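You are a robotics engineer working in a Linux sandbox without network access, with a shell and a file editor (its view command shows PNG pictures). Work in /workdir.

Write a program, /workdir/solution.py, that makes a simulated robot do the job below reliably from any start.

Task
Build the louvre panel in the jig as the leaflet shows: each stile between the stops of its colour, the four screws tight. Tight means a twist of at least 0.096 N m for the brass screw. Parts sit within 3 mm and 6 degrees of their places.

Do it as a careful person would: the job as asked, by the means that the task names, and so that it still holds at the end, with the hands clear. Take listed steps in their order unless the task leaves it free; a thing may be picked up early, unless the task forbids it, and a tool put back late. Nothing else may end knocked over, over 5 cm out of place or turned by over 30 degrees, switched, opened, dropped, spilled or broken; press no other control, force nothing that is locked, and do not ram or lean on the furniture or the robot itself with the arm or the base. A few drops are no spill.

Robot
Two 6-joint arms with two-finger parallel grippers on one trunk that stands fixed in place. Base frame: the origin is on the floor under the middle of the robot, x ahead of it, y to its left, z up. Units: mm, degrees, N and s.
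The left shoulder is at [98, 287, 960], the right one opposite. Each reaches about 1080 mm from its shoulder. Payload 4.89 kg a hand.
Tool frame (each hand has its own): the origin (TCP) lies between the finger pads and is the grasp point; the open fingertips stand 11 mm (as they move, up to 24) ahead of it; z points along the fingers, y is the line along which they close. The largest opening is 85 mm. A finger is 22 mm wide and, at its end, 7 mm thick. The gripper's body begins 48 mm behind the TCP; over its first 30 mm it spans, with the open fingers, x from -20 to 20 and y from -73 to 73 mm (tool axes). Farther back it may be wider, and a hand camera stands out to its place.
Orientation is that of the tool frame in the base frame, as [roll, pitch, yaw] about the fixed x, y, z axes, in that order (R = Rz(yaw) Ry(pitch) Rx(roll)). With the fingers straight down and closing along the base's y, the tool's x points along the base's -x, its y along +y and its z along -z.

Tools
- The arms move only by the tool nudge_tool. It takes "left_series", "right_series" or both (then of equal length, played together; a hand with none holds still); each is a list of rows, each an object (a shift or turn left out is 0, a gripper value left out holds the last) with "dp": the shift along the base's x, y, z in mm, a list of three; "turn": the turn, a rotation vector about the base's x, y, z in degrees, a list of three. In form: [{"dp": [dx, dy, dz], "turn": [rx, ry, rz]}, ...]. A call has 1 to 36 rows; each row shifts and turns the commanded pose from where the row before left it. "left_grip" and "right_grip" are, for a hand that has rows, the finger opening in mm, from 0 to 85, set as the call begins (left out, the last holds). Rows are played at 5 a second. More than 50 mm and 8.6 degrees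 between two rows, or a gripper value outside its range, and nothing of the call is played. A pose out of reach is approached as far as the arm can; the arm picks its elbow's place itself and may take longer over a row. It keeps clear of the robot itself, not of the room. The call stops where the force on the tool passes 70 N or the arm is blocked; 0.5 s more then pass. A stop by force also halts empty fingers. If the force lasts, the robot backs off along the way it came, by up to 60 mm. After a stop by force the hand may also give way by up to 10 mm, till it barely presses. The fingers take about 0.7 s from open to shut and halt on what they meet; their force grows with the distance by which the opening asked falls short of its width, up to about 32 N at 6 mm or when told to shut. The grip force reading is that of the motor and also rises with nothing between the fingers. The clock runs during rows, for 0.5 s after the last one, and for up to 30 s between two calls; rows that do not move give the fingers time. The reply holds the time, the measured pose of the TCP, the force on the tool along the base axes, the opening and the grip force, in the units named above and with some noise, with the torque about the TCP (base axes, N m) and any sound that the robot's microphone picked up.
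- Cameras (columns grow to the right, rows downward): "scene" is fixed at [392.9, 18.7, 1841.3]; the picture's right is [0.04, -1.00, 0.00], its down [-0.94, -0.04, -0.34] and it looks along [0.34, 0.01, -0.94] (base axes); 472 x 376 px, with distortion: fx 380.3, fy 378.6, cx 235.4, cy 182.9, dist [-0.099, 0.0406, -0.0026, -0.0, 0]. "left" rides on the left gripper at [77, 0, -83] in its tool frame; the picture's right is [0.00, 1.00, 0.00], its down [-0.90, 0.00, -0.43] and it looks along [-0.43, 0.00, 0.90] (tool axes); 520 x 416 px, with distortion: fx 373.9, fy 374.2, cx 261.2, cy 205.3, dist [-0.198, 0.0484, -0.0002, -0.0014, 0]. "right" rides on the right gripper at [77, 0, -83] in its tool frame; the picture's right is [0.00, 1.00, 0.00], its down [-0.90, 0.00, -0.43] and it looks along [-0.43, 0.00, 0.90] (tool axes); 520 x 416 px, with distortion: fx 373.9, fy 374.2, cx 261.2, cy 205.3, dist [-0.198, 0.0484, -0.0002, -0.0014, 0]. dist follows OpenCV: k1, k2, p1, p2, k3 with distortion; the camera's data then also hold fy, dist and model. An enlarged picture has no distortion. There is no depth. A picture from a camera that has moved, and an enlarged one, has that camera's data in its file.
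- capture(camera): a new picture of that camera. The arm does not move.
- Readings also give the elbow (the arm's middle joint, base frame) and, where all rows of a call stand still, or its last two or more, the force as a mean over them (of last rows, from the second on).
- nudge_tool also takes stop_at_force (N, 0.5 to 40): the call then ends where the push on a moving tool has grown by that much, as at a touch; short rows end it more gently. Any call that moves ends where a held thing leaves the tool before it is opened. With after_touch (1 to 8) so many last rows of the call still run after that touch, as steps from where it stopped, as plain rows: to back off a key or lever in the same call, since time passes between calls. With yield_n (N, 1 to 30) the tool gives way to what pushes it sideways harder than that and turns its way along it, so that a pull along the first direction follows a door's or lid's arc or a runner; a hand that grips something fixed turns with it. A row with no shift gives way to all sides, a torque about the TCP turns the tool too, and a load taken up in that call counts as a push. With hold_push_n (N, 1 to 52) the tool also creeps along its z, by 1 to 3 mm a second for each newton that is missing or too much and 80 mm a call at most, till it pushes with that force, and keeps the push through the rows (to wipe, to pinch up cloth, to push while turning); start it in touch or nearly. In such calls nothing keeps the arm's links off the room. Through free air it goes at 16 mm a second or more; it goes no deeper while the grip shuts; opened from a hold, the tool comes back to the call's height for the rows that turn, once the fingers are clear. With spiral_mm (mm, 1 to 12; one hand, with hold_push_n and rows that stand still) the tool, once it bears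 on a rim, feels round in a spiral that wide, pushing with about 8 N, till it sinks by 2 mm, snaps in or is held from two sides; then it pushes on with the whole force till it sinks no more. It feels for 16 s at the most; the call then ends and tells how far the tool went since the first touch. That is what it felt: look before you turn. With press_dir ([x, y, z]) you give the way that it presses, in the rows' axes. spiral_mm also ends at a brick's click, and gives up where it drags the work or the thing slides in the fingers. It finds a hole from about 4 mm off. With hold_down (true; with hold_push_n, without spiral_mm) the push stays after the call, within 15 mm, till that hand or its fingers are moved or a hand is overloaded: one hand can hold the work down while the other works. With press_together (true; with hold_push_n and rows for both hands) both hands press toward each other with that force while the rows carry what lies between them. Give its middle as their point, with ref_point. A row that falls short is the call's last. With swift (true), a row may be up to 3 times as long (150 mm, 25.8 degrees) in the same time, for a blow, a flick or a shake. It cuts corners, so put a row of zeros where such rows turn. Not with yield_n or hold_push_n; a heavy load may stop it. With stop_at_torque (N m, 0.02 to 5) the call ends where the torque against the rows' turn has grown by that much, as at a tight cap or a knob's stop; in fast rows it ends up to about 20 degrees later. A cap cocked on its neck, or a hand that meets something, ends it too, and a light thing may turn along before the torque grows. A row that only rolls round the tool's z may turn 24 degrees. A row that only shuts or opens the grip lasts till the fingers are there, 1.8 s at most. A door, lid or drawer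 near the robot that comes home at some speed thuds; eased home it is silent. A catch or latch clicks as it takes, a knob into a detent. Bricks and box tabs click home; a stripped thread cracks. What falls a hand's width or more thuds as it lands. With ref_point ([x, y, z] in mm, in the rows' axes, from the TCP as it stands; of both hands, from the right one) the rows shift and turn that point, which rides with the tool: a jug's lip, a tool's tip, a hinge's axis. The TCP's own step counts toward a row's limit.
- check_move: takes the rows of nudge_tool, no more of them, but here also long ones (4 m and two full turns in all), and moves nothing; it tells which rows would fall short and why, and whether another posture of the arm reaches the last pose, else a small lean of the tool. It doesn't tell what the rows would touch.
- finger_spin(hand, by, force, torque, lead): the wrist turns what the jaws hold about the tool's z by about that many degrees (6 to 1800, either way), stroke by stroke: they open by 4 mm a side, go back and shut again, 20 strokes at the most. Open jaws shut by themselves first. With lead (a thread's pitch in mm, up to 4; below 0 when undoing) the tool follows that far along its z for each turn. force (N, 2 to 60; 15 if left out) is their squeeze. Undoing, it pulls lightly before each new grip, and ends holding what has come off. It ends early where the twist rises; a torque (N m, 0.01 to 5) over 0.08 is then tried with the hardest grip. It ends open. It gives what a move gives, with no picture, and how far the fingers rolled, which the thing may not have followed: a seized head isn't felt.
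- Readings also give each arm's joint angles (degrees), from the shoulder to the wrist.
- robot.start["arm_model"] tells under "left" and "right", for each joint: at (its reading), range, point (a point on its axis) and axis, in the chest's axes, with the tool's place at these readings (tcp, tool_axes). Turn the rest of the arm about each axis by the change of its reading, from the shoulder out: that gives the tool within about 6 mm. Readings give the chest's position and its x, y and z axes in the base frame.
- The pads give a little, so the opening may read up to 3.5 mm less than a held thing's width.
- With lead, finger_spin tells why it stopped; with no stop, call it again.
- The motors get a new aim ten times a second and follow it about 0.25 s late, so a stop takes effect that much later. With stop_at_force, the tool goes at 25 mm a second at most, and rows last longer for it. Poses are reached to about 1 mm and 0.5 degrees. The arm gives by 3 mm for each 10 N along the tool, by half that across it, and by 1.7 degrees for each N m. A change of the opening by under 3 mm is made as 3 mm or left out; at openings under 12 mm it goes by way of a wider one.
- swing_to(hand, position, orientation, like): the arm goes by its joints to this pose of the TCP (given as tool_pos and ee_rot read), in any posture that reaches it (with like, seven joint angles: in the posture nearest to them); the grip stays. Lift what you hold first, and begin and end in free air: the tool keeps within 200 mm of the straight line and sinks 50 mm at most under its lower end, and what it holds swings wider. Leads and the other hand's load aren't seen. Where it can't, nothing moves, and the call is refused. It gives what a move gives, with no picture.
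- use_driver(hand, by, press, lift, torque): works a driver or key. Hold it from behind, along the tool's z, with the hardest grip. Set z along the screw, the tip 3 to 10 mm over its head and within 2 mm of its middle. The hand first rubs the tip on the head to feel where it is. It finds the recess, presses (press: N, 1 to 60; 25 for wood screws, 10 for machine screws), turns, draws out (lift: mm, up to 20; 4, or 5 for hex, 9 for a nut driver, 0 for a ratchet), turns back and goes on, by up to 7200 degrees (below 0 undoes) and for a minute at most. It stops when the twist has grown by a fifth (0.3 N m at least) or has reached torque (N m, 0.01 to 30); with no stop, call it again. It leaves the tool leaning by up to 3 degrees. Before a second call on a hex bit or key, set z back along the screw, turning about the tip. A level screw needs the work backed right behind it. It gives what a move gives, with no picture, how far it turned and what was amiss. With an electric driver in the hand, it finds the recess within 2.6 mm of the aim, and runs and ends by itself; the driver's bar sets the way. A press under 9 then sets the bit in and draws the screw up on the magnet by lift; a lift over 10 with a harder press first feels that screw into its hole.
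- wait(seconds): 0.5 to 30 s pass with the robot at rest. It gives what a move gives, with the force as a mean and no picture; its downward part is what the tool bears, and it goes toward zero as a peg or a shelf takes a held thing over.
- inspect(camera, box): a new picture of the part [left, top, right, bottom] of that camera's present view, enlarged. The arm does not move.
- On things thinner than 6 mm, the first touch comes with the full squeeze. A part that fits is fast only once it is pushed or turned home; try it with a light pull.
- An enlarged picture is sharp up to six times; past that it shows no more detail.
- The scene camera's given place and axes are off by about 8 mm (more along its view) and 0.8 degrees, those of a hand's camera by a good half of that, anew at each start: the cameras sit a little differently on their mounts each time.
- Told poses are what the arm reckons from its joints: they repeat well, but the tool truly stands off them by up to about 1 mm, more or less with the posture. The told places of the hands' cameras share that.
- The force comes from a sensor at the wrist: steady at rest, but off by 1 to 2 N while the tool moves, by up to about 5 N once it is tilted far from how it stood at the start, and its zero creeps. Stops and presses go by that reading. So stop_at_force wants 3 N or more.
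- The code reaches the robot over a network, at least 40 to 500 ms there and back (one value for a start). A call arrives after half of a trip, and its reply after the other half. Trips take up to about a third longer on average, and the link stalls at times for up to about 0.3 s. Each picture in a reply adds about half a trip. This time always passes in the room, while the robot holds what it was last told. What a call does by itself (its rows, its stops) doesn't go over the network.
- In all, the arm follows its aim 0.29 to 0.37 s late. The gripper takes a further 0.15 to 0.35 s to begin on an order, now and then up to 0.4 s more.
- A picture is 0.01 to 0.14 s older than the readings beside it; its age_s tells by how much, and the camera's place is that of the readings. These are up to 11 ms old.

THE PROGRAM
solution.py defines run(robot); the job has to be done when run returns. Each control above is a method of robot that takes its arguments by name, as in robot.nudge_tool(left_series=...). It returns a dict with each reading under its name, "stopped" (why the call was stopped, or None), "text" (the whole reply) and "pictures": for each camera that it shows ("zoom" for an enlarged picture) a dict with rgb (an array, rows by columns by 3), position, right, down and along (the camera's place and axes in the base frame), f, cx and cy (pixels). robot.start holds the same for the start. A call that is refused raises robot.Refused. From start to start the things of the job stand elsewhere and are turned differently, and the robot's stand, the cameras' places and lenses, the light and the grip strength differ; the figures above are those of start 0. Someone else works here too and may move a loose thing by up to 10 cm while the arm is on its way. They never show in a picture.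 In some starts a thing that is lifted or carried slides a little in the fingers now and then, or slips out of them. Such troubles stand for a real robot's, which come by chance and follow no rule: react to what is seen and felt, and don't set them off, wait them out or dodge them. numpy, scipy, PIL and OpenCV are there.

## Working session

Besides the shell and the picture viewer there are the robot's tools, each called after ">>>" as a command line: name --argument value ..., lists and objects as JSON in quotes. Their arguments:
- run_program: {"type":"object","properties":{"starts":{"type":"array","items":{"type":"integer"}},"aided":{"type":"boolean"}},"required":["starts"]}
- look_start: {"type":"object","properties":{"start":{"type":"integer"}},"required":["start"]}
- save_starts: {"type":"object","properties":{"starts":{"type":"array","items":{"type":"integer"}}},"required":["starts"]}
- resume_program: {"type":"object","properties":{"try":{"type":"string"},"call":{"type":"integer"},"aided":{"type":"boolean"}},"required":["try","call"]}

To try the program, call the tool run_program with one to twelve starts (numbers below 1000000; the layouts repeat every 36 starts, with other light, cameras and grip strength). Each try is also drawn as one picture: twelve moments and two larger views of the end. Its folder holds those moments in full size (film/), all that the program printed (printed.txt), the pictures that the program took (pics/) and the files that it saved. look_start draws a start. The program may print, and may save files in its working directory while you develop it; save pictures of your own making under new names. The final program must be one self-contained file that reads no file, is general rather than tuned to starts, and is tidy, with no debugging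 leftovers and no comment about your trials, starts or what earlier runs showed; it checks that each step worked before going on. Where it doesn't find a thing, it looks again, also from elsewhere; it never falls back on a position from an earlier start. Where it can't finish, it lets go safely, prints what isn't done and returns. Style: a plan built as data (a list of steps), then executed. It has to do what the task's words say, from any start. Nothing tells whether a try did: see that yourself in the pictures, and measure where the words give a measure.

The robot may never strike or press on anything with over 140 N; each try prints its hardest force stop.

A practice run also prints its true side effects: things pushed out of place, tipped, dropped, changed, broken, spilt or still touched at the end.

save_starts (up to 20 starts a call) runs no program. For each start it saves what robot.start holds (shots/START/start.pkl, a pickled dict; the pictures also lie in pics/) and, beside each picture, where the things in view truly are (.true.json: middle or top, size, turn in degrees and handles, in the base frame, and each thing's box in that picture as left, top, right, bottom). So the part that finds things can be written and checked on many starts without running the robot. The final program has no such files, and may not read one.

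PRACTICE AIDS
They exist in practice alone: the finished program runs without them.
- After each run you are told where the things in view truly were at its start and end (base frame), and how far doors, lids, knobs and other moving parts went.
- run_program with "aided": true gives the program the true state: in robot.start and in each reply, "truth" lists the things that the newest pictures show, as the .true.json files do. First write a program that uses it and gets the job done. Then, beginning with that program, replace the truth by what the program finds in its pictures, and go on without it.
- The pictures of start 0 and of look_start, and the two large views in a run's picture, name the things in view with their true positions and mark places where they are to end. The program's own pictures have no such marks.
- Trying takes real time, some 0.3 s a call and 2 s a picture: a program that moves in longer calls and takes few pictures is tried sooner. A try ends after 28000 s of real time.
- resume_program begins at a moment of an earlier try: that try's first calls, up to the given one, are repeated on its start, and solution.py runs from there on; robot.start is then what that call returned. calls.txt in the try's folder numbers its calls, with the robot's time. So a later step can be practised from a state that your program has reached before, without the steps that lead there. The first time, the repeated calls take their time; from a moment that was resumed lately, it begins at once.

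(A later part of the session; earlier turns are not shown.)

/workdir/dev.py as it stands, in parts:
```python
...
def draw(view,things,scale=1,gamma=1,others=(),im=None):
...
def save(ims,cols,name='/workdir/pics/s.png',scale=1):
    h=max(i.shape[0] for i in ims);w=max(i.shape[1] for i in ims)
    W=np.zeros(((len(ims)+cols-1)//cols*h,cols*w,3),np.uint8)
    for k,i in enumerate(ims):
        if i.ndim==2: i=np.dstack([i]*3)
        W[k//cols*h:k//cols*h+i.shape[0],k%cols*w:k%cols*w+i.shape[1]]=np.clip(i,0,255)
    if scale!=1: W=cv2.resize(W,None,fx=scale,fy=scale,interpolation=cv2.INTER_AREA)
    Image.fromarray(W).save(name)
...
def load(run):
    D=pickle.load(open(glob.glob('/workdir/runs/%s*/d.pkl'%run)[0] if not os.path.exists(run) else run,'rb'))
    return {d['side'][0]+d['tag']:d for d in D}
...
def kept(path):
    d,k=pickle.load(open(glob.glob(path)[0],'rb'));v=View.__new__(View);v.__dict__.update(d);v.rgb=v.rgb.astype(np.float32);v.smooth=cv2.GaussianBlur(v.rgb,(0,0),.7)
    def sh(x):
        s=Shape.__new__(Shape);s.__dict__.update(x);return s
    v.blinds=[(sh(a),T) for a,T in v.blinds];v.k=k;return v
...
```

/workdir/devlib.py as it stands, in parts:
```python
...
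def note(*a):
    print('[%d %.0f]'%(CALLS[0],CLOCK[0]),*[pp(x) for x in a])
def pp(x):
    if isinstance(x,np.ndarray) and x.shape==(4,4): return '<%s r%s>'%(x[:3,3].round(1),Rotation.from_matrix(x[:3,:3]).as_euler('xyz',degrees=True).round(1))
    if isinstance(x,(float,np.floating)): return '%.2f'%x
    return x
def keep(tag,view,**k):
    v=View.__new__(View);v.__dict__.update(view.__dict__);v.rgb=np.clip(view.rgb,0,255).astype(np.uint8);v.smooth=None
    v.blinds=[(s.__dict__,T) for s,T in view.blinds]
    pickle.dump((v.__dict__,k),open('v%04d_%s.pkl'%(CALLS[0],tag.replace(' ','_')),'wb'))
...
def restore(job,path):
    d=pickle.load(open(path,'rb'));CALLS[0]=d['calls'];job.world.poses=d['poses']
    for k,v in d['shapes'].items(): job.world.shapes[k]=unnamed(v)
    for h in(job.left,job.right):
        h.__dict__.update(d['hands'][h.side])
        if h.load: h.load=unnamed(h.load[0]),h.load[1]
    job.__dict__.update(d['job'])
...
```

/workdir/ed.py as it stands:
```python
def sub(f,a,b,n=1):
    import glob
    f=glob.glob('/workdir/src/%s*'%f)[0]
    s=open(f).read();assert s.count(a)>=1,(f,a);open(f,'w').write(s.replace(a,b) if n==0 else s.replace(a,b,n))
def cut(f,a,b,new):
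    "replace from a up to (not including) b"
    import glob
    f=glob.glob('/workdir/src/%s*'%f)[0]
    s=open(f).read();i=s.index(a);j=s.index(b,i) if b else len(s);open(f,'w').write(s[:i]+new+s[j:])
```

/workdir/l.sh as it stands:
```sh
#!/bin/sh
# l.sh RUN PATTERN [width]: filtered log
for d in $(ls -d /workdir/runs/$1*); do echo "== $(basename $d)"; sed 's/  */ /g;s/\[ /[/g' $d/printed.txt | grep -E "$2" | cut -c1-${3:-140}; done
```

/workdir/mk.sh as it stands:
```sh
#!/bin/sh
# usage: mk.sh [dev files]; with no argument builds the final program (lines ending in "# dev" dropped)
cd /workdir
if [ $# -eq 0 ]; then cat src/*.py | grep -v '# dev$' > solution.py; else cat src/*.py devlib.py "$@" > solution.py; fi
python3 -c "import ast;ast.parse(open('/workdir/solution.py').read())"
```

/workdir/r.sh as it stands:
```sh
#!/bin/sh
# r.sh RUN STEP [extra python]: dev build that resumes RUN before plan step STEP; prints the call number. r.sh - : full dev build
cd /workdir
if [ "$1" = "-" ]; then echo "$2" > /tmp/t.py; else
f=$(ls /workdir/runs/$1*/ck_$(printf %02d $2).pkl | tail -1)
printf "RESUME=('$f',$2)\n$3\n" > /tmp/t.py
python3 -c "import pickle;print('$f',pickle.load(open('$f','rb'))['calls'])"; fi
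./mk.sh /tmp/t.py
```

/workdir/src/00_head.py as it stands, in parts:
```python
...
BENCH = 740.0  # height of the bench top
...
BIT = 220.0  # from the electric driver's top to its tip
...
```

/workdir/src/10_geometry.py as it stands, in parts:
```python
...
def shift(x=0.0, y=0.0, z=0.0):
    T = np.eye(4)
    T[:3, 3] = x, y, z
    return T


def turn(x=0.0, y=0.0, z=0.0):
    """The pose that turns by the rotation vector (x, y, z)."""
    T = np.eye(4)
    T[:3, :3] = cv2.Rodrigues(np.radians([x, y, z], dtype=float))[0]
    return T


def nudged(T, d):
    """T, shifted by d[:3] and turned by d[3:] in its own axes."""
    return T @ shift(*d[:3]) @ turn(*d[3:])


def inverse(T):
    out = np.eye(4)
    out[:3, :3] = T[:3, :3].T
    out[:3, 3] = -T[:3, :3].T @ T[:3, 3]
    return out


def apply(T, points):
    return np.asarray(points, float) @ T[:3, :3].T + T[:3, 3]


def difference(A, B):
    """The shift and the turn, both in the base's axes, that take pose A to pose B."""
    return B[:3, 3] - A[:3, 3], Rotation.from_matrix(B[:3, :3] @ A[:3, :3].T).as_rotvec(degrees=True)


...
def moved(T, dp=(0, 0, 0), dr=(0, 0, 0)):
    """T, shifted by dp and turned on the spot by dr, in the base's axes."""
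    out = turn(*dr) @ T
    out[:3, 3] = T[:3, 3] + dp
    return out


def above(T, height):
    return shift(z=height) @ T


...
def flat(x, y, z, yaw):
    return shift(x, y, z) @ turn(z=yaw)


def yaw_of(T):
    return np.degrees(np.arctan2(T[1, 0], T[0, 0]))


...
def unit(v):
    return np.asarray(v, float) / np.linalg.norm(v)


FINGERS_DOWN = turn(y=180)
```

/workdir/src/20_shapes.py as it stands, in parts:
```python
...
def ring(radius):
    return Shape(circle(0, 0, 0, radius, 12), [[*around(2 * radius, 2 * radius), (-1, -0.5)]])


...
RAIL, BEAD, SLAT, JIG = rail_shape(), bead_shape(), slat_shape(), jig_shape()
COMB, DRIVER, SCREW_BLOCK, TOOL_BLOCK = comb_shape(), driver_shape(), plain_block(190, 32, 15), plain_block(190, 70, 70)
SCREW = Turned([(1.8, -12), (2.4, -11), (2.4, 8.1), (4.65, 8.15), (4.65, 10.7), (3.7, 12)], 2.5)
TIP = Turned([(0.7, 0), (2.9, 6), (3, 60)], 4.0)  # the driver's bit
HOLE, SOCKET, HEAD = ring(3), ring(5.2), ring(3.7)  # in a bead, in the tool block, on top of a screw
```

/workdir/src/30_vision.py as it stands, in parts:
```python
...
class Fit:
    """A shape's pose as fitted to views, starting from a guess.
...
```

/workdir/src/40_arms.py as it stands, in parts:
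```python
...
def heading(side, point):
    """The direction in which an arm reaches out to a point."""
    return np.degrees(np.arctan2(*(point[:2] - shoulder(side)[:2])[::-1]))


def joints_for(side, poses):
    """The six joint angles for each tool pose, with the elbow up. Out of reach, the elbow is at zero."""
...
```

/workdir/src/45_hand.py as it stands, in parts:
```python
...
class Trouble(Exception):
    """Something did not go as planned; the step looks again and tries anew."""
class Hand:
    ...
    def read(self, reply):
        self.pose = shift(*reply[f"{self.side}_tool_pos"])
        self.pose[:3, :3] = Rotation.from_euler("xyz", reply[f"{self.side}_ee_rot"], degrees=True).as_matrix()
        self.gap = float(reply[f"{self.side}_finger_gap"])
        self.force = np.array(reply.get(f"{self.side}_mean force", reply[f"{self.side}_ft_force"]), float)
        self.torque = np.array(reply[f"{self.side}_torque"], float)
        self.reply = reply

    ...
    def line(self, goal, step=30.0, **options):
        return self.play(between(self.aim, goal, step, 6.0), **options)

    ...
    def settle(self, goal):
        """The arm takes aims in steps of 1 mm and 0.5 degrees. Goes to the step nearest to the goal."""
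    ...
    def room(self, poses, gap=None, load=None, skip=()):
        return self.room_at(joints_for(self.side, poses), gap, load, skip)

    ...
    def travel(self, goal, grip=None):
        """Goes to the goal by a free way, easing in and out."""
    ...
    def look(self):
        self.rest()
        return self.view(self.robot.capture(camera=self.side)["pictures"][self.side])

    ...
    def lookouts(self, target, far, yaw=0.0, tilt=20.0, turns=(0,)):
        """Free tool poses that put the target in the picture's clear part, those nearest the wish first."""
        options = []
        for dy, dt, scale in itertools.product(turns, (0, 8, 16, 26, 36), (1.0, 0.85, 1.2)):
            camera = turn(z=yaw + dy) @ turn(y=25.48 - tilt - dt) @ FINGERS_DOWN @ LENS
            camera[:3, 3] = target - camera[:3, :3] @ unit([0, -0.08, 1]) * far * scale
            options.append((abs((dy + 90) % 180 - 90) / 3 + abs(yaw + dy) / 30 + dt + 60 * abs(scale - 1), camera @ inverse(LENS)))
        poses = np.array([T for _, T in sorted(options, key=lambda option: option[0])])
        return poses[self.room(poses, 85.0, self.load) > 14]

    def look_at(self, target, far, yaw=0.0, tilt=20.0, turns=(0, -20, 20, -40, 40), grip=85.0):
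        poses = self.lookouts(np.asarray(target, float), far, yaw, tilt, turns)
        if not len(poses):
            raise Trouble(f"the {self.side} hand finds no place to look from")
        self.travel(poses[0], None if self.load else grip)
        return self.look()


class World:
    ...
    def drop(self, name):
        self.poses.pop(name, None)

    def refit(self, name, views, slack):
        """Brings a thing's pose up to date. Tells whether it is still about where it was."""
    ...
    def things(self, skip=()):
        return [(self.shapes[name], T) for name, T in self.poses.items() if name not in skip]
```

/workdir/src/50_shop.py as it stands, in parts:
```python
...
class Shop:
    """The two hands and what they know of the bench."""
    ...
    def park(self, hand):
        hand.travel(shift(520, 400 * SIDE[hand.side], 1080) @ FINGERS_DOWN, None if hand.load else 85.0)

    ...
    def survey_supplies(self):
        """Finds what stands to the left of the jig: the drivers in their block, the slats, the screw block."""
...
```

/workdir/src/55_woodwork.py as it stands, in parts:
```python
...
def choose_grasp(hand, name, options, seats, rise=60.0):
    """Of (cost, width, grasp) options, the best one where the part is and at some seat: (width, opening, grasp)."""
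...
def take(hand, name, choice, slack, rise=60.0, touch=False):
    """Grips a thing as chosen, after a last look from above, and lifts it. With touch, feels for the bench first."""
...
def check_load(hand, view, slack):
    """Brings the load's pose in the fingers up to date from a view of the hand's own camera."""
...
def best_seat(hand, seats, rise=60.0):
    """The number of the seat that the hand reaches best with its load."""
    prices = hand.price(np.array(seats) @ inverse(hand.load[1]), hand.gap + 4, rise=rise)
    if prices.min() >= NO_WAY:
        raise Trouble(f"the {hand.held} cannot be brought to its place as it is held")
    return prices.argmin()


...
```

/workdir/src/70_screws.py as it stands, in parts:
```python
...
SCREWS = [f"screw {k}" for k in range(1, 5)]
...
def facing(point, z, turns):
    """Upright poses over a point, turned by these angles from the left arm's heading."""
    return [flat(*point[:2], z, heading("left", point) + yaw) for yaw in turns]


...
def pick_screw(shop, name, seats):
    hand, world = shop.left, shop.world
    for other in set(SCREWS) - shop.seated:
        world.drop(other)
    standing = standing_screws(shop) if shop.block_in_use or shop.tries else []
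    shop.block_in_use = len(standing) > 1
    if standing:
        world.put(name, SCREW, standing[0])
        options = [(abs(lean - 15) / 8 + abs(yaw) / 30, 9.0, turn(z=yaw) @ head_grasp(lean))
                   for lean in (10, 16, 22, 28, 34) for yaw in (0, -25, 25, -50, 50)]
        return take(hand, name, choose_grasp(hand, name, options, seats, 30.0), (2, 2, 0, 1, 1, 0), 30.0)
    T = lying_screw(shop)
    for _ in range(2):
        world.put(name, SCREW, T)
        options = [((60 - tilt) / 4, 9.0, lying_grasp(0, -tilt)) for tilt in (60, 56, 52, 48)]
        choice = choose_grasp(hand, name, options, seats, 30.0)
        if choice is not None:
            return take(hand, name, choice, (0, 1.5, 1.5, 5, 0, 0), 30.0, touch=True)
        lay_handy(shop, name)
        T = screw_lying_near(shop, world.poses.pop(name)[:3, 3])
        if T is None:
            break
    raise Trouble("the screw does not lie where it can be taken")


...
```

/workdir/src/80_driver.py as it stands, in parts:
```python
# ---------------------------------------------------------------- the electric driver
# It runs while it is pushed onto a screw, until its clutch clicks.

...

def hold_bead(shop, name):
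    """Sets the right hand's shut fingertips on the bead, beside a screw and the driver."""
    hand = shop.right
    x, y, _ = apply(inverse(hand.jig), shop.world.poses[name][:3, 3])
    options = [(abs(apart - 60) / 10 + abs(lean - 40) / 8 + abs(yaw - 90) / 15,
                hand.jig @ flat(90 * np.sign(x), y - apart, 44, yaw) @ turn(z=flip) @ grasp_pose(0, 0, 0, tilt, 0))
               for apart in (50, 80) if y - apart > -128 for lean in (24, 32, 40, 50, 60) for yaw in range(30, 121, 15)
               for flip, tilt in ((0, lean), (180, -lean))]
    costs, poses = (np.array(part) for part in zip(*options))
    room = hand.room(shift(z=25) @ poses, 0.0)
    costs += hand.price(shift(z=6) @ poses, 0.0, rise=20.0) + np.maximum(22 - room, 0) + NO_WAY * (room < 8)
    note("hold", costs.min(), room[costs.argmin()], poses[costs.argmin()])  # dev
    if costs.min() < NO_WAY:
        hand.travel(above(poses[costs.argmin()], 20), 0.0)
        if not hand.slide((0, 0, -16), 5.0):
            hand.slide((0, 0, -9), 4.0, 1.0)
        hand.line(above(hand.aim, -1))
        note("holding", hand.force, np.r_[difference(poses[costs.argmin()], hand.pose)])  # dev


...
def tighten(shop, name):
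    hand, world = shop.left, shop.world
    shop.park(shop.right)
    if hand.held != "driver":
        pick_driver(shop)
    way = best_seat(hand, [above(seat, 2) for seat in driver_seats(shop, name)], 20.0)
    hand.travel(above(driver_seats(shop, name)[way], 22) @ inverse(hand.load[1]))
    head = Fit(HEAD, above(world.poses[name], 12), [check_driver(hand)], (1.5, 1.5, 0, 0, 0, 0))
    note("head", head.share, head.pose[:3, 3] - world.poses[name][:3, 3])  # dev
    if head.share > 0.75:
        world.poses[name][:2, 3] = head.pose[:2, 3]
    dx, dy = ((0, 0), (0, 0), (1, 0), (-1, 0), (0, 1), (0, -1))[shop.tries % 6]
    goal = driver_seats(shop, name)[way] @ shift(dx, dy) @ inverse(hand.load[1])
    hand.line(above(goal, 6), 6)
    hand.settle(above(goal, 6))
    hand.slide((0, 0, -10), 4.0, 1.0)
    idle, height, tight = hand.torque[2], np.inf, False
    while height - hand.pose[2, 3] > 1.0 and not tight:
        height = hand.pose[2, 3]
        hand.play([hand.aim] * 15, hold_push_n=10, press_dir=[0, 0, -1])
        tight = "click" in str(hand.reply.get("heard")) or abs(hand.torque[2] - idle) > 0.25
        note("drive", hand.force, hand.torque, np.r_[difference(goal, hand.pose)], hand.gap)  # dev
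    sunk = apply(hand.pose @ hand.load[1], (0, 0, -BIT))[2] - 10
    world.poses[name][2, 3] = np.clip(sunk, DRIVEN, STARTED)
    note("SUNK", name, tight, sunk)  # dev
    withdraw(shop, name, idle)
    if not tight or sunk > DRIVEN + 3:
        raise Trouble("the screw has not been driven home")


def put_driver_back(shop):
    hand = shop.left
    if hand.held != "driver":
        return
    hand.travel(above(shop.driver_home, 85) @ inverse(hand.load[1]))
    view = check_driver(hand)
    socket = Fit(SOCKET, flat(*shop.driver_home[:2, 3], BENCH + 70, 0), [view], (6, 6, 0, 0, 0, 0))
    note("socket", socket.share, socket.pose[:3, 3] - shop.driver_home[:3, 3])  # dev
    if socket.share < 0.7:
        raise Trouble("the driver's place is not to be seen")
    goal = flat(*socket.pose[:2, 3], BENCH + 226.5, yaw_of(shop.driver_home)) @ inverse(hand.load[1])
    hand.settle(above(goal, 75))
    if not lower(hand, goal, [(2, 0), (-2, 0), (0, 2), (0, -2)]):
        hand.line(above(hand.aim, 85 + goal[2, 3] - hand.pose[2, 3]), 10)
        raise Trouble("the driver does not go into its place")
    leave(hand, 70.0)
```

```bash
cd /workdir && python3 - <<'EOF'
from ed import *
sub('70','for lean in (10, 16, 22, 28, 34)','for lean in (10, 16, 22, 28, 33, 37)')
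sub('45','''        """Free tool poses that put the target in the picture's clear part, those nearest the wish first."""
        options = []
''','''        """Free tool poses that put the target in the picture's clear part, those nearest the wish first."""
        options, clear = [], unit([0.42 if self.load else 0.0, -0.08, 1])
''')
sub('45','camera[:3, :3] @ unit([0, -0.08, 1]) * far * scale','camera[:3, :3] @ clear * far * scale')
cut('80','# It runs while','def hold_bead','''# It runs while it is pushed onto a screw, until its clutch clicks. The left hand holds it at a slant, to reach the far screws.

DRIVER_SLACK = (4, 1, 6, 1, 8, 1)


def driver_seats(shop, name):
    """The driver's poses with its tip on a screw's head."""
    head = apply(shop.world.poses[name], (0, 0, 12))
    return facing(head, head[2] + BIT, [yaw + flip for yaw in range(-45, 46, 15) for flip in (0, 180)])


def pick_driver(shop):
    hand, world = shop.left, shop.world
    if shop.tries or "driver" not in world.poses:
        shop.survey_supplies()
    if "driver" not in world.poses:
        raise Trouble("the electric driver is not to be seen")
    T = world.poses["driver"]
    view = hand.look_at(apply(T, (0, 0, -30)), 200, heading("left", T[:3, 3]), 35)
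    keep("pre driver", view, T=T)  # dev
    if not world.refit("driver", [view], (4, 4, 0.5, 0.5, 0.5, 4)):
        raise Trouble("the electric driver is not where it was")
    options = [(abs(lean - 46) / 4, 42.0, turn(z=flip) @ shift(z=-24) @ turn(y=-lean) @ FINGERS_DOWN)
               for flip in (0, 180) for lean in (42, 46, 50, 54)]
    seats = [above(seat, 2) for seat in driver_seats(shop, SCREWS[0])]
    take(hand, "driver", choose_grasp(hand, "driver", options, seats, 50.0), (2, 2, 0.3, 0.3, 0.3, 2), 50.0)
    shop.driver_home = above(hand.pose @ hand.load[1], -50)
    hand.line(above(hand.aim, 36), 12)


def sight_screw(shop, name):
    """The way from the bit's tip to the screw's head, as the right camera sees the two from two sides."""
    left, world = shop.left, shop.world
    screw, driver = world.poses[name], left.pose @ left.load[1]
    views = [shop.right.look_at(apply(screw, (0, 0, 22)), 200, yaw, 50, (0, -15, 15)) for yaw in (25, 95)]
    [keep("sight", view, T=driver, screw=screw) for view in views]  # dev
    tip = Fit(TIP, driver @ shift(z=-BIT), views, (4, 4, 3, 1, 1, 0))
    head = Fit(SCREW, screw, views, (2.5, 2.5, 2.5, 1, 1, 0), world.things(skip=(name,)))
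    note("sight", tip.share, (inverse(driver) @ tip.pose)[:3, 3], tip.spread, head.share, difference(screw, head.pose)[0])  # dev
    if min(tip.share, head.share) < 0.5:
        raise Trouble("the bit and the screw are not to be seen")
    return apply(head.pose, (0, 0, 12)) - tip.pose[:3, 3]


''')
cut('80','''    head = Fit(HEAD''','''    hand.line(above(goal, 6), 6)''','''    check_load(hand, hand.look(), DRIVER_SLACK)
    hand.settle(above(driver_seats(shop, name)[way], 16) @ inverse(hand.load[1]))
    goal = moved(hand.pose, sight_screw(shop, name) + AIM_OFFSETS[shop.tries % len(AIM_OFFSETS)])
''')
sub('80','''DRIVER_SLACK = (4, 1, 6, 1, 8, 1)
''','''DRIVER_SLACK = (4, 1, 6, 1, 8, 1)
AIM_OFFSETS = [(0, 0, 0), (0, 0, 0), (1, 0, 0), (-1, 0, 0), (0, 1, 0), (0, -1, 0)]  # try by try
''')
cut('80','def put_driver_back','''    goal = flat(*socket''','''def put_driver_back(shop):
    hand = shop.left
    if hand.held != "driver":
        return
    guess = flat(*shop.driver_home[:2, 3], BENCH + 70, 0)
    view = hand.look_at(guess[:3, 3], 230, heading("left", guess[:3, 3]), 45)
    keep("socket", view)  # dev
    socket = Fit(SOCKET, guess, [view], (6, 6, 0, 0, 0, 0))
    note("socket", socket.share, socket.pose[:3, 3] - guess[:3, 3])  # dev
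    if socket.share < 0.7:
        raise Trouble("the driver's place is not to be seen")
    home = flat(*socket.pose[:2, 3], BENCH + 226.5, yaw_of(shop.driver_home))
    hand.travel(above(home, 85) @ inverse(hand.load[1]))
    check_load(hand, hand.look(), DRIVER_SLACK)
''')
sub('80','''    goal = flat(*socket.pose[:2, 3], BENCH + 226.5, yaw_of(shop.driver_home)) @ inverse(hand.load[1])''','''    goal = home @ inverse(hand.load[1])''')
sub('20','''HOLE, SOCKET, HEAD = ring(3), ring(5.2), ring(3.7)  # in a bead, in the tool block, on top of a screw''','''HOLE, SOCKET = ring(3), ring(5.2)  # in a bead, in the tool block''')
EOF
cat > /tmp/th.py <<'EOF'
import glob,pickle
for f in sorted(glob.glob('/workdir/src/*.py')): exec(compile(open(f).read(),f,'exec'))
exec(open('/workdir/devlib.py').read())
class R:
    start={f'{s}_{k}':v for s in('left','right') for k,v in dict(tool_pos=[500,0,1000],ee_rot=[180,0,180],finger_gap=85,ft_force=[0,0,0],torque=[0,0,0]).items()}
def fake(shop):
    for r in(shop.left,shop.right):
        def play(poses,grip=None,r=r,**k):
            r.aim=r.pose=poses[-1]
            if grip is not None: r.gap=grip
            return False
        r.play=play;r.look=lambda r=r:print('   look',r.side,pp(r.pose),joints_for(r.side,r.pose)[0].round())
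def shifted(path,dx,dy):
  shop=Shop(R());restore(shop,path);fake(shop)
  S=shift(dx,dy)
  for k in shop.world.poses:
    if k!='bench': shop.world.poses[k]=S@shop.world.poses[k]
  for h in(shop.left,shop.right): h.jig=S@h.jig
  return shop
import copy
for dx,dy in((0,0),(50,-150),(50,0),(0,-150)):
  shop=shifted('/workdir/runs/025_start0/ck_19.pkl',dx,dy);L=shop.left;r=shop.right;print('==',dx,dy)
  options = [(abs(lean - 46) / 4, 42.0, turn(z=flip) @ shift(z=-24) @ turn(y=-lean) @ FINGERS_DOWN) for flip in (0, 180) for lean in (42, 46, 50, 54)]
  T=shop.world.poses['driver'];L.look_at(apply(T, (0, 0, -30)), 200, heading("left", T[:3, 3]), 35)
  w,o,g=choose_grasp(L,'driver',options,[above(seat, 2) for seat in driver_seats(shop, SCREWS[0])],50.)
  L.travel(above(T@g,50),o);L.load=DRIVER,inverse(g);L.held='driver';L.gap=42;shop.world.drop('driver');L.line(above(L.aim,36))
  for name in SCREWS:
   try:
    shop.park(r)
    way=best_seat(L,[above(seat,2) for seat in driver_seats(shop,name)],20.)
    L.travel(above(driver_seats(shop,name)[way],16)@inverse(L.load[1]))
    [r.look_at(apply(shop.world.poses[name], (0, 0, 22)), 200, yaw, 50, (0, -15, 15)) for yaw in (25, 95)]
    L.line(above(L.aim,-28));print('   room',r.room([r.pose]))
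    hold_bead(shop,name);r.line(above(r.aim,24));shop.park(r);L.line(above(L.aim,32))
   except Trouble as t: print(t)
  guess=flat(*T[:2,3],810,0);L.look_at(guess[:3, 3], 230, heading("left", guess[:3, 3]), 45);L.travel(above(T@g,85))
EOF
python3 /tmp/th.py | grep -v holding | cut -c1-130 | head -52
```

```text
== 0 0
   look left <[ 823.4  571.2 1041.4] r[-180.     9.5 -148.5]> [-21.  34.  62. 106.  92.  11.]
[726 0] grasp driver 1.00 42.00 52.00 <[  0.   0. -24.] r[180.  46. 180.]>
   look right <[833.4 -53.  912.3] r[-180.    32.5 -140. ]> [ 12.  44.  77. 150.  75. -24.]
   look right <[877.4 -71.3 912.3] r[180.   32.5 -85. ]> [  6.  58.  42. 101.  57. -89.]
   room [23.45]
[726 0] hold 1.72 24.59 <[869.  -80.1 821.5] r[-180.   40.  -90.]>
   look right <[815.7  93.4 904.2] r[ 180.    40.5 -155. ]> [ 26.  52.  69. 161.  91.   1.]
   look right <[878.   68.9 912.3] r[180.   32.5 -85. ]> [ 15.  71.  17.  95.  58. -78.]
   room [20.96]
[726 0] hold 1.44 25.52 <[869.1  60.  821.5] r[-180.   40.  -90.]>
   look right <[643.8 -52.7 912.3] r[-180.    32.5 -140. ]> [ 17.  25. 110. 166.  78. -20.]
   look right <[687.8 -70.9 912.3] r[180.   32.5 -85. ]> [  8.  32.  89. 123.  58. -87.]
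   room [24.54]
[726 0] hold 1.26 26.14 <[689.  -79.8 821.5] r[-180.   40.  -90.]>
   look right <[644.5  87.2 912.3] r[-180.    32.5 -140. ]> [ 29.  34.  95. 161.  84.  -9.]
   look right <[688.6  69.  912.3] r[180.   32.5 -85. ]> [ 19.  40.  77. 126.  59. -74.]
   room [22.74]
[726 0] hold 1.47 25.45 <[689.1  60.1 821.5] r[-180.   40.  -90.]>
   look left <[791.  459.8 952.1] r[-180.    19.5 -168.5]> [-14.  28.  91. 138.  89.  -2.]
== 50 -150
   look left <[ 863.5  410.3 1038.7] r[-180.    17.5 -139.5]> [ -6.  37.  62. 113. 100.  33.]
[726 0] grasp driver 4.25 42.00 52.00 <[  0.   0. -24.] r[180.  50. 180.]>
   look right <[ 865.1 -196.8  904.2] r[ 180.    40.5 -155. ]> [  2.  42.  87. 167.  75. -18.]
   look right <[ 927.4 -221.3  912.3] r[180.   32.5 -85. ]> [  -4.   64.   30.   87.   58. -101.]
   room [16.33]
[726 0] hold 2.26 21.47 <[ 919.  -230.1  821.5] r[-180.   40.  -90.]>
   look right <[884.  -62.9 912.3] r[-180.    32.5 -140. ]> [ 11.  49.  66. 145.  75. -25.]
   look right <[928.  -81.1 912.3] r[180.   32.5 -85. ]> [  5.  71.  16.  87.  57. -90.]
   room [23.23]
[726 0] hold 1.44 25.52 <[919.1 -90.  821.5] r[-180.   40.  -90.]>
   look right <[ 686.5 -191.3  912.3] r[-180.    32.5 -155. ]> [  4.  23. 114. 168.  79. -18.]
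   look right <[ 737.8 -220.9  912.3] r[180.   32.5 -85. ]> [  -5.   34.   85.  112.   58. -102.]
   room [24.75]
[726 0] hold 1.26 26.14 <[ 739.  -229.8  821.5] r[-180.   40.  -90.]>
   look right <[694.5 -62.8 912.3] r[-180.    32.5 -140. ]> [ 14.  29. 103. 162.  76. -22.]
   look right <[738.6 -81.  912.3] r[180.   32.5 -85. ]> [  6.  38.  80. 118.  57. -89.]
   room [24.38]
[726 0] hold 1.47 25.45 <[739.1 -89.9 821.5] r[-180.   40.  -90.]>
   look left <[819.4 320.1 952.1] r[-180.    19.5 -179.5]> [ -3.  32.  84. 136.  89.  -2.]
== 50 0
   look left <[ 873.3  571.3 1041.4] r[-180.     9.5 -149.2]> [-19.  43.  49. 101.  92.  11.]
[726 0] grasp driver 1.00 42.00 52.00 <[  0.   0. -24.] r[180.  46. 180.]>
   look right <[883.4 -53.  912.3] r[-180.    32.5 -140. ]> [ 11.  50.  66. 145.  75. -25.]
   look right <[927.4 -71.3 912.3] r[180.   32.5 -85. ]> [  5.  72.  14.  87.  57. -89.]
   room [23.11]
[726 0] hold 1.72 24.59 <[919.  -80.1 821.5] r[-180.   40.  -90.]>
   look right <[865.7  93.4 904.2] r[ 180.    40.5 -155. ]> [ 24.  57.  58. 156.  90.  -1.]
   look right <[914.6  69.5 912.3] r[-180.    32.5 -100. ]> [ 15.  74.  14. 103.  61. -61.]
   room [16.76]
[726 0] hold 2.44 25.52 <[916.4  60.4 821.5] r[-180.   40. -105.]>
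   look right <[693.8 -52.7 912.3] r[-180.    32.5 -140. ]> [ 15.  30. 102. 162.  77. -21.]
```

```bash
cd /workdir && cp /tmp/th.py th.py && ./r.sh -
```

```text
(no output)
```

>>> run_program --starts '[21,32]' --aided true

```text
start 21: the program ran to its end; ended at 371 s after 211 calls; force stops 0; side effects: none; picture: runs/028_start21/film.png
truly, at the start (base frame, mm): red-tipped stile middle [825.0, -330.0, 758.0], turned 0.0 degrees; louvre rail middle [803.0, -562.0, 758.0], turned -87.0 degrees; cover bead middle [914.0, -426.0, 753.0], turned 0.0 degrees; blue-tipped stile middle [833.0, -377.0, 758.0], turned 0.0 degrees; louvre rail middle [764.0, -657.0, 758.0], turned -90.0 degrees; cover bead middle [833.0, -504.0, 754.0], turned 0.0 degrees; louvre slat middle [788.0, 274.0, 767.0], turned -37.0 degrees; louvre slat middle [784.0, 242.0, 767.0], turned -37.0 degrees; louvre slat middle [779.0, 210.0, 767.0], turned -37.0 degrees; louvre slat middle [775.0, 179.0, 767.0], turned -37.0 degrees; louvre slat middle [771.0, 147.0, 767.0], turned -37.0 degrees; louvre slat middle [767.0, 115.0, 767.0], turned -37.0 degrees; brass screw middle [976.0, 385.0, 743.0], turned 153.0 degrees; brass screw middle [929.0, 226.0, 756.0], turned -86.0 degrees; brass screw middle [932.0, 176.0, 756.0], turned -86.0 degrees; brass screw middle [935.0, 126.0, 756.0], turned -86.0 degrees
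truly, at the end (base frame, mm): red-tipped stile middle [738.0, -100.0, 770.0], turned -90.0 degrees; louvre rail middle [828.0, 20.0, 770.0], turned -90.0 degrees; cover bead middle [914.0, -426.0, 753.0], turned 0.0 degrees; blue-tipped stile middle [918.0, -100.0, 770.0], turned -90.0 degrees; louvre rail middle [809.0, -550.0, 755.0], turned 102.0 degrees; cover bead middle [833.0, -500.0, 754.0], turned 1.0 degrees; louvre slat middle [788.0, 274.0, 767.0], turned -37.0 degrees; louvre slat middle [784.0, 242.0, 767.0], turned -37.0 degrees; louvre slat middle [779.0, 210.0, 767.0], turned -37.0 degrees; louvre slat middle [775.0, 179.0, 767.0], turned -37.0 degrees; louvre slat middle [771.0, 147.0, 767.0], turned -37.0 degrees; louvre slat middle [767.0, 115.0, 767.0], turned -37.0 degrees; brass screw middle [976.0, 385.0, 743.0], turned 153.0 degrees; brass screw middle [929.0, 226.0, 756.0], turned -86.0 degrees; brass screw middle [932.0, 176.0, 756.0], turned -86.0 degrees; brass screw middle [935.0, 126.0, 756.0], turned -86.0 degrees

start 32: the program ran to its end; ended at 908 s after 438 calls; force stops 0; side effects: lv slat5 is still touched; picture: runs/028_start32/film.png
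truly, at the start (base frame, mm): red-tipped stile middle [807.0, -167.0, 758.0], turned -2.0 degrees; louvre rail middle [833.0, -434.0, 758.0], turned -90.0 degrees; cover bead middle [839.0, -30.0, 756.0], turned -2.0 degrees; blue-tipped stile middle [774.0, -226.0, 758.0], turned 2.0 degrees; louvre rail middle [715.0, -570.0, 758.0], turned 173.0 degrees; cover bead middle [834.0, -362.0, 754.0], turned -3.0 degrees; louvre slat middle [707.0, 444.0, 767.0], turned 0.0 degrees; louvre slat middle [712.0, 412.0, 767.0], turned 0.0 degrees; louvre slat middle [717.0, 381.0, 767.0], turned 0.0 degrees; louvre slat middle [722.0, 349.0, 767.0], turned 0.0 degrees; louvre slat middle [727.0, 317.0, 767.0], turned 0.0 degrees; louvre slat middle [731.0, 286.0, 767.0], turned 0.0 degrees; brass screw middle [1062.0, 370.0, 743.0], turned -13.0 degrees; brass screw middle [1017.0, 297.0, 756.0], turned -129.0 degrees; brass screw middle [875.0, 265.0, 743.0], turned 124.0 degrees; cross screwdriver middle [701.0, 534.0, 841.0], turned 9.0 degrees
truly, at the end (base frame, mm): red-tipped stile middle [688.0, 50.0, 770.0], turned -90.0 degrees; louvre rail middle [778.0, -70.0, 770.0], turned -90.0 degrees; cover bead middle [670.0, -418.0, 744.0], turned 90.0 degrees; blue-tipped stile middle [868.0, 50.0, 770.0], turned -90.0 degrees; louvre rail middle [779.0, 170.0, 770.0], turned -90.0 degrees; cover bead middle [834.0, -362.0, 754.0], turned -3.0 degrees; louvre slat middle [778.0, 67.0, 771.0], turned -90.0 degrees; louvre slat middle [777.0, 3.0, 771.0], turned -90.0 degrees; louvre slat middle [778.0, 99.0, 771.0], turned -90.0 degrees; louvre slat middle [778.0, 131.0, 771.0], turned -90.0 degrees; louvre slat middle [778.0, 35.0, 771.0], turned -90.0 degrees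; louvre slat middle [641.0, -18.0, 891.0], turned 14.0 degrees; brass screw middle [1062.0, 370.0, 743.0], turned -13.0 degrees; slat comb middle [719.0, 365.0, 751.0], turned -81.0 degrees; bead rest middle [835.0, -333.0, 745.0], turned -93.0 degrees
truly, parts that move: way bar (green end pushed in: it drives in; red: o slides from -5 (shut) to 5 (open) mm: 5 at the start, 5 to 5 on the way, 5 at the end
```

```bash
cd /workdir; ./l.sh 028 'TROUBLE|DONE|FAILED|MISS|STOP|SOUND' 170
```

```text
== 028_start21
[43 75] DONE 0 find the jig tries 0 cpu 3.96
[54 93] DONE 1 find the slats, screws and tools tries 0 cpu 6.44
[65 116] DONE 2 clear the jig tries 0 cpu 12.66
[89 162] MISS red stile [-0.03 0.64 0. 0.49 0.65 0. ]
[90 164] DONE 3 lay the red stile tries 0 cpu 13.12
[115 211] MISS blue stile [1.2 0.24 0. 0.63 0.24 0. ]
[116 213] DONE 4 lay the blue stile tries 0 cpu 13.62
[139 255] MISS rail 1 [-0.84 -0.1 0. -0.84 -0.16 0. ]
[140 257] DONE 5 fit the left rail tries 0 cpu 14.19
[154 282] STOP nudge_tool stopped in row 8 (right hand): the held thing left the tool; the commanded pose is now the measured one
[154 282] TROUBLE fit the right rail the right hand was held up on its way None stopped in row 8 (right hand): the held thing left the tool; the commanded pose is now the
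[165 296] TROUBLE fit the right rail the rail 2 is not to be seen None None
[176 313] TROUBLE fit the right rail the rail 2 is not to be seen None None
[187 332] TROUBLE fit the right rail the rail 2 is not to be seen None None
[198 348] TROUBLE fit the right rail the rail 2 is not to be seen None None
[209 366] TROUBLE fit the right rail the rail 2 is not to be seen None None
[211 371] FAILED 6 fit the right rail
== 028_start32
[43 83] DONE 0 find the jig tries 0 cpu 3.71
[54 103] DONE 1 find the slats, screws and tools tries 0 cpu 6.30
[89 186] DONE 2 clear the jig tries 0 cpu 18.95
[115 241] MISS red stile [0.35 0.06 0. 0.29 0.06 0. ]
[116 243] DONE 3 lay the red stile tries 0 cpu 19.50
[140 295] MISS blue stile [0.4 0.17 0. 0.24 0.17 0. ]
[141 297] DONE 4 lay the blue stile tries 0 cpu 20.02
[168 356] MISS rail 1 [-0.53 0.67 0. -0.53 0.77 0. ]
[169 358] DONE 5 fit the left rail tries 0 cpu 20.63
[191 403] MISS rail 2 [1.04 -0.11 0. 1.04 0.26 0. ]
[192 405] DONE 6 fit the right rail tries 0 cpu 21.17
[230 487] MISS slat 1 [0. 0.7 -0.63 0. 1.2 -1.03]
[231 489] DONE 7 slide in slat 1 tries 0 cpu 21.99
[275 579] MISS slat 2 [0. 0.73 -0.66 0. 1.02 -0.89]
[276 581] DONE 8 slide in slat 2 tries 0 cpu 22.76
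[322 677] MISS slat 3 [0. 0.83 -0.92 0. 1.11 -1.18]
[323 679] DONE 9 slide in slat 3 tries 0 cpu 23.77
[358 757] MISS slat 4 [0. 1.3 -1.16 0. 1.53 -1.35]
[359 760] DONE 10 slide in slat 4 tries 0 cpu 24.41
[398 842] MISS slat 5 [0. 0.6 -0.55 0. 0.61 -0.56]
[399 844] DONE 11 slide in slat 5 tries 0 cpu 25.11
[415 878] TROUBLE slide in slat 6 the slat has shifted in the left hand None None
[420 884] TROUBLE slide in slat 6 the slat has shifted in the left hand None None
[424 889] TROUBLE slide in slat 6 the slat has shifted in the left hand None None
[428 894] TROUBLE slide in slat 6 the slat has shifted in the left hand None None
[432 899] TROUBLE slide in slat 6 the slat has shifted in the left hand None None
[436 904] TROUBLE slide in slat 6 the slat has shifted in the left hand None None
[438 907] FAILED 12 slide in slat 6
```

View /workdir/runs/028_start21/film.png

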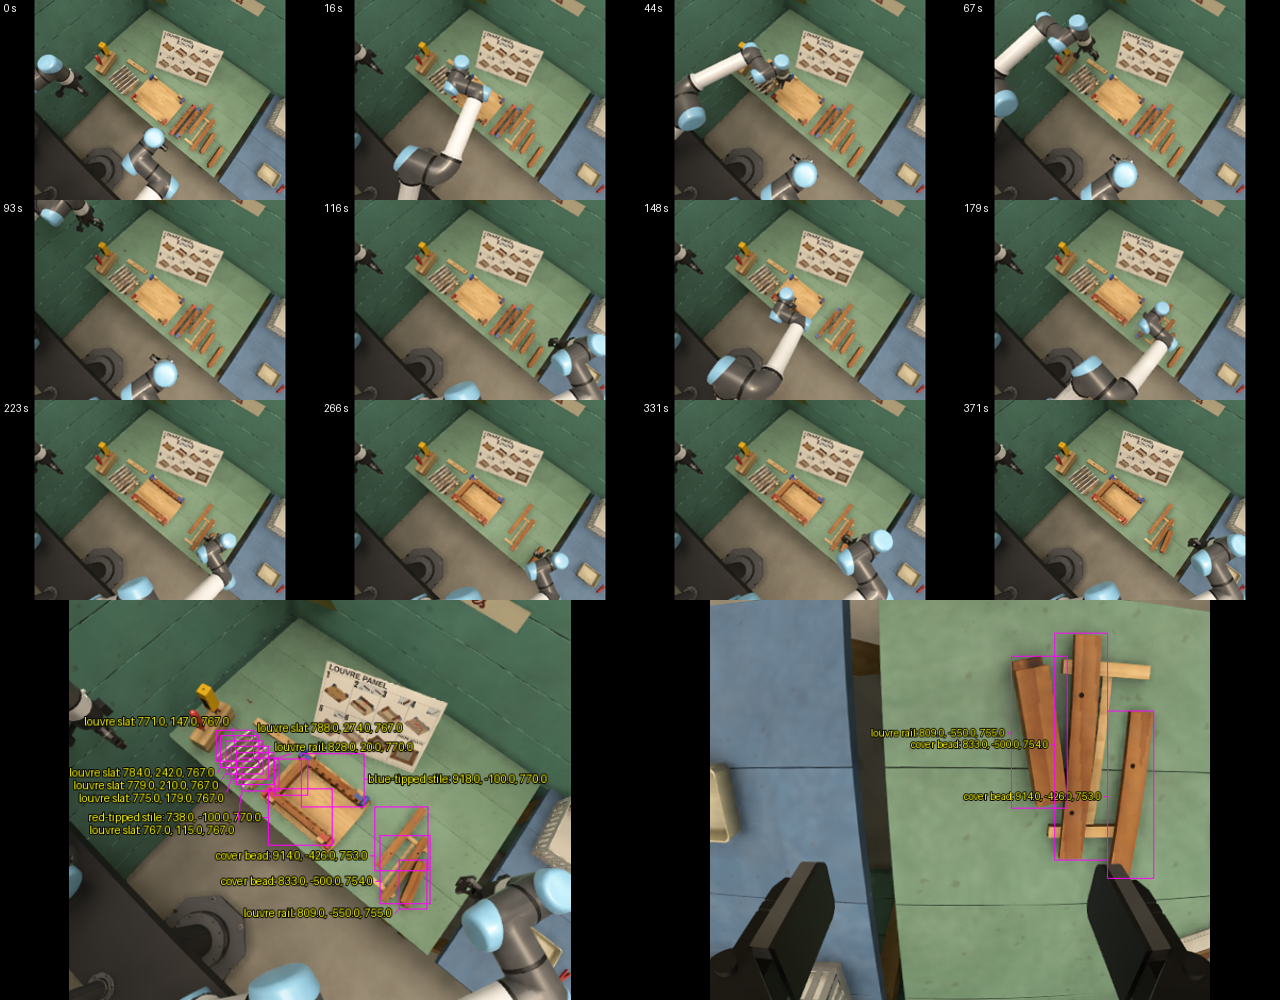

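```bash
cd /workdir && sed 's/  */ /g' runs/028_start21/printed.txt | awk -F'[][ ]' '$2>=140 && $2<=166' | cut -c1-200; sed -n '148,156p' runs/028_start21/calls.txt | cut -c1-200; sed 's/  */ /g' runs/028_start32/printed.txt | awk -F'[][ ]' '$2>=399 && $2<=421' | cut -c1-200; ls runs/028_start32/*handover*; ls runs/028_start21/v015*
```

```text
[140 257] DONE 5 fit the left rail tries 0 cpu 14.19
[143 262] refit rail 2 0.98 0.87 <[ 764.1 -657.2 757.3] r[-0.1 0.1 0.5]> [-0.25 0.07 -0.38 -0. -0.01 0.13]
[143 262] grasp rail 2 0.00 30.00 40.00 <[-0. 0. 16.7] r[180. 0. 180.]>
[146 267] refit rail 2 0.91 0.87 <[ 764.4 -657.2 757.9] r[ 0. -0. 0.5]> [ 0.38 0.01 -0.11 0. -0.05 0.06]
[151 276] gripped 30.10 [-0.07 -0.05 0.94] [ 0.26 0.02 0.1 0.1 0.3 -0.15]
[154 282] STOP nudge_tool stopped in row 8 (right hand): the held thing left the tool; the commanded pose is now the measured one
[154 282] TROUBLE fit the right rail the right hand was held up on its way None stopped in row 8 (right hand): the held thing left the tool; the commanded pose is now the measured one
[165 296] found bead 1 <[ 913.4 -426.1 753.9] r[-0. -3.8 -0.1]>
[165 296] found bead 2 <[ 832.1 -500.2 754.7] r[-0.1 0.2 1.4]>
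[165 296] TROUBLE fit the right rail the rail 2 is not to be seen None None
148 269.7 s nudge_tool
149 270.6 s nudge_tool
150 274.4 s nudge_tool
151 276.4 s nudge_tool
152 277.8 s nudge_tool
153 279.1 s nudge_tool
154 281.6 s nudge_tool
155 282.8 s wait
156 283.9 s wait
[399 844] DONE 11 slide in slat 5 tries 0 cpu 25.11
[403 853] refit slat 6 1.00 1.00 <[731.4 285.5 766.4] r[0.1 0. 8.8]> [ 0.4 0.34 -0.18 0.87 0.13 -0.05]
[403 853] grasp slat 6 0.96 7.00 17.00 <[-60.2 0. 25.6] r[180. 30. 180.]>
[406 858] refit slat 6 0.95 0.90 <[732. 285.7 766.5] r[0.3 0. 8.7]> [ 0.66 0.22 0.11 0.19 0.04 -0.01]
[409 865] gripped 6.80 [-0.18 0.44 0.67] [ 0.02 0.07 1.05 -0.14 -0.27 0.21]
[415 878] refit slat 6 0.43 0.42 <[640.7 -18.1 898.9] r[-0.1 0.4 89.9]> [ 0.54 3.05 -3.54 -0.25 0.05 -0.07]
[415 878] TROUBLE slide in slat 6 the slat has shifted in the left hand None None
[420 884] refit slat 6 0.43 0.41 <[640.8 -18.1 898.8] r[-0.2 0.4 89.9]> [ 0.46 2.73 -3.52 -0.22 0.01 -0.06]
[420 884] TROUBLE slide in slat 6 the slat has shifted in the left hand None None
runs/028_start32/v0208_handover.pkl
runs/028_start32/v0247_handover.pkl
runs/028_start32/v0292_handover.pkl
runs/028_start32/v0339_handover.pkl
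runs/028_start32/v0375_handover.pkl
runs/028_start32/v0415_handover.pkl
runs/028_start32/v0420_handover.pkl
runs/028_start32/v0424_handover.pkl
runs/028_start32/v0428_handover.pkl
runs/028_start32/v0432_handover.pkl
runs/028_start32/v0436_handover.pklls: cannot access 'runs/028_start21/v015*': No such file or directory
```

```bash
cd /workdir && python3 - <<'EOF'
from dev import *
ims=[]
for f in('v0375','v0415'):
    v=kept('runs/028_start32/%s*'%f);ims.append(draw(v,[(SLAT,v.k['T'])]))
v=kept('runs/028_start32/v0415*');T=v.k['T']
best=[]
for dx,dz,p in itertools.product((-8,0,8),(0,-8,-16),(-16,-8,0,8,16)):
    f=Fit(SLAT,nudged(T,[dx,0,dz,0,p,0]),[v],(6,2,6,1,6,1));best.append((f.share,f.support,np.r_[difference(T,f.pose)],f.pose))
best.sort(key=lambda b:-b[0])
for b in best[:6]: print(b[:3])
ims.append(draw(v,[(SLAT,best[0][3])]))
save(ims,3)
EOF
ls runs/028_start32/pics | tail -5; ls runs/028_start21/ | grep survey | tail -16 | head -4
```

```text
(np.float64(1.0), np.float64(1.0), array([  1.31,   2.85, -12.27,   0.57,  -1.09,   0.57]))
(np.float64(1.0), np.float64(1.0), array([  1.46,   2.84, -12.5 ,   0.59,  -1.04,   0.6 ]))
(np.float64(1.0), np.float64(1.0), array([  1.4 ,   2.86, -12.42,   0.47,  -1.07,   0.52]))
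(np.float64(1.0), np.float64(1.0), array([  1.75,   2.78, -12.91,   0.86,  -0.95,   0.79]))
(np.float64(1.0), np.float64(1.0), array([  1.69,   2.8 , -12.83,   0.74,  -0.97,   0.71]))
(np.float64(1.0), np.float64(1.0), array([  1.63,   2.84, -12.76,   0.59,  -0.99,   0.61]))
482_right.png
486_right.json
486_right.png
490_right.json
490_right.png
v0050_survey.pkl
v0064_survey.pkl
v0165_survey.pkl
v0176_survey.pkl
```

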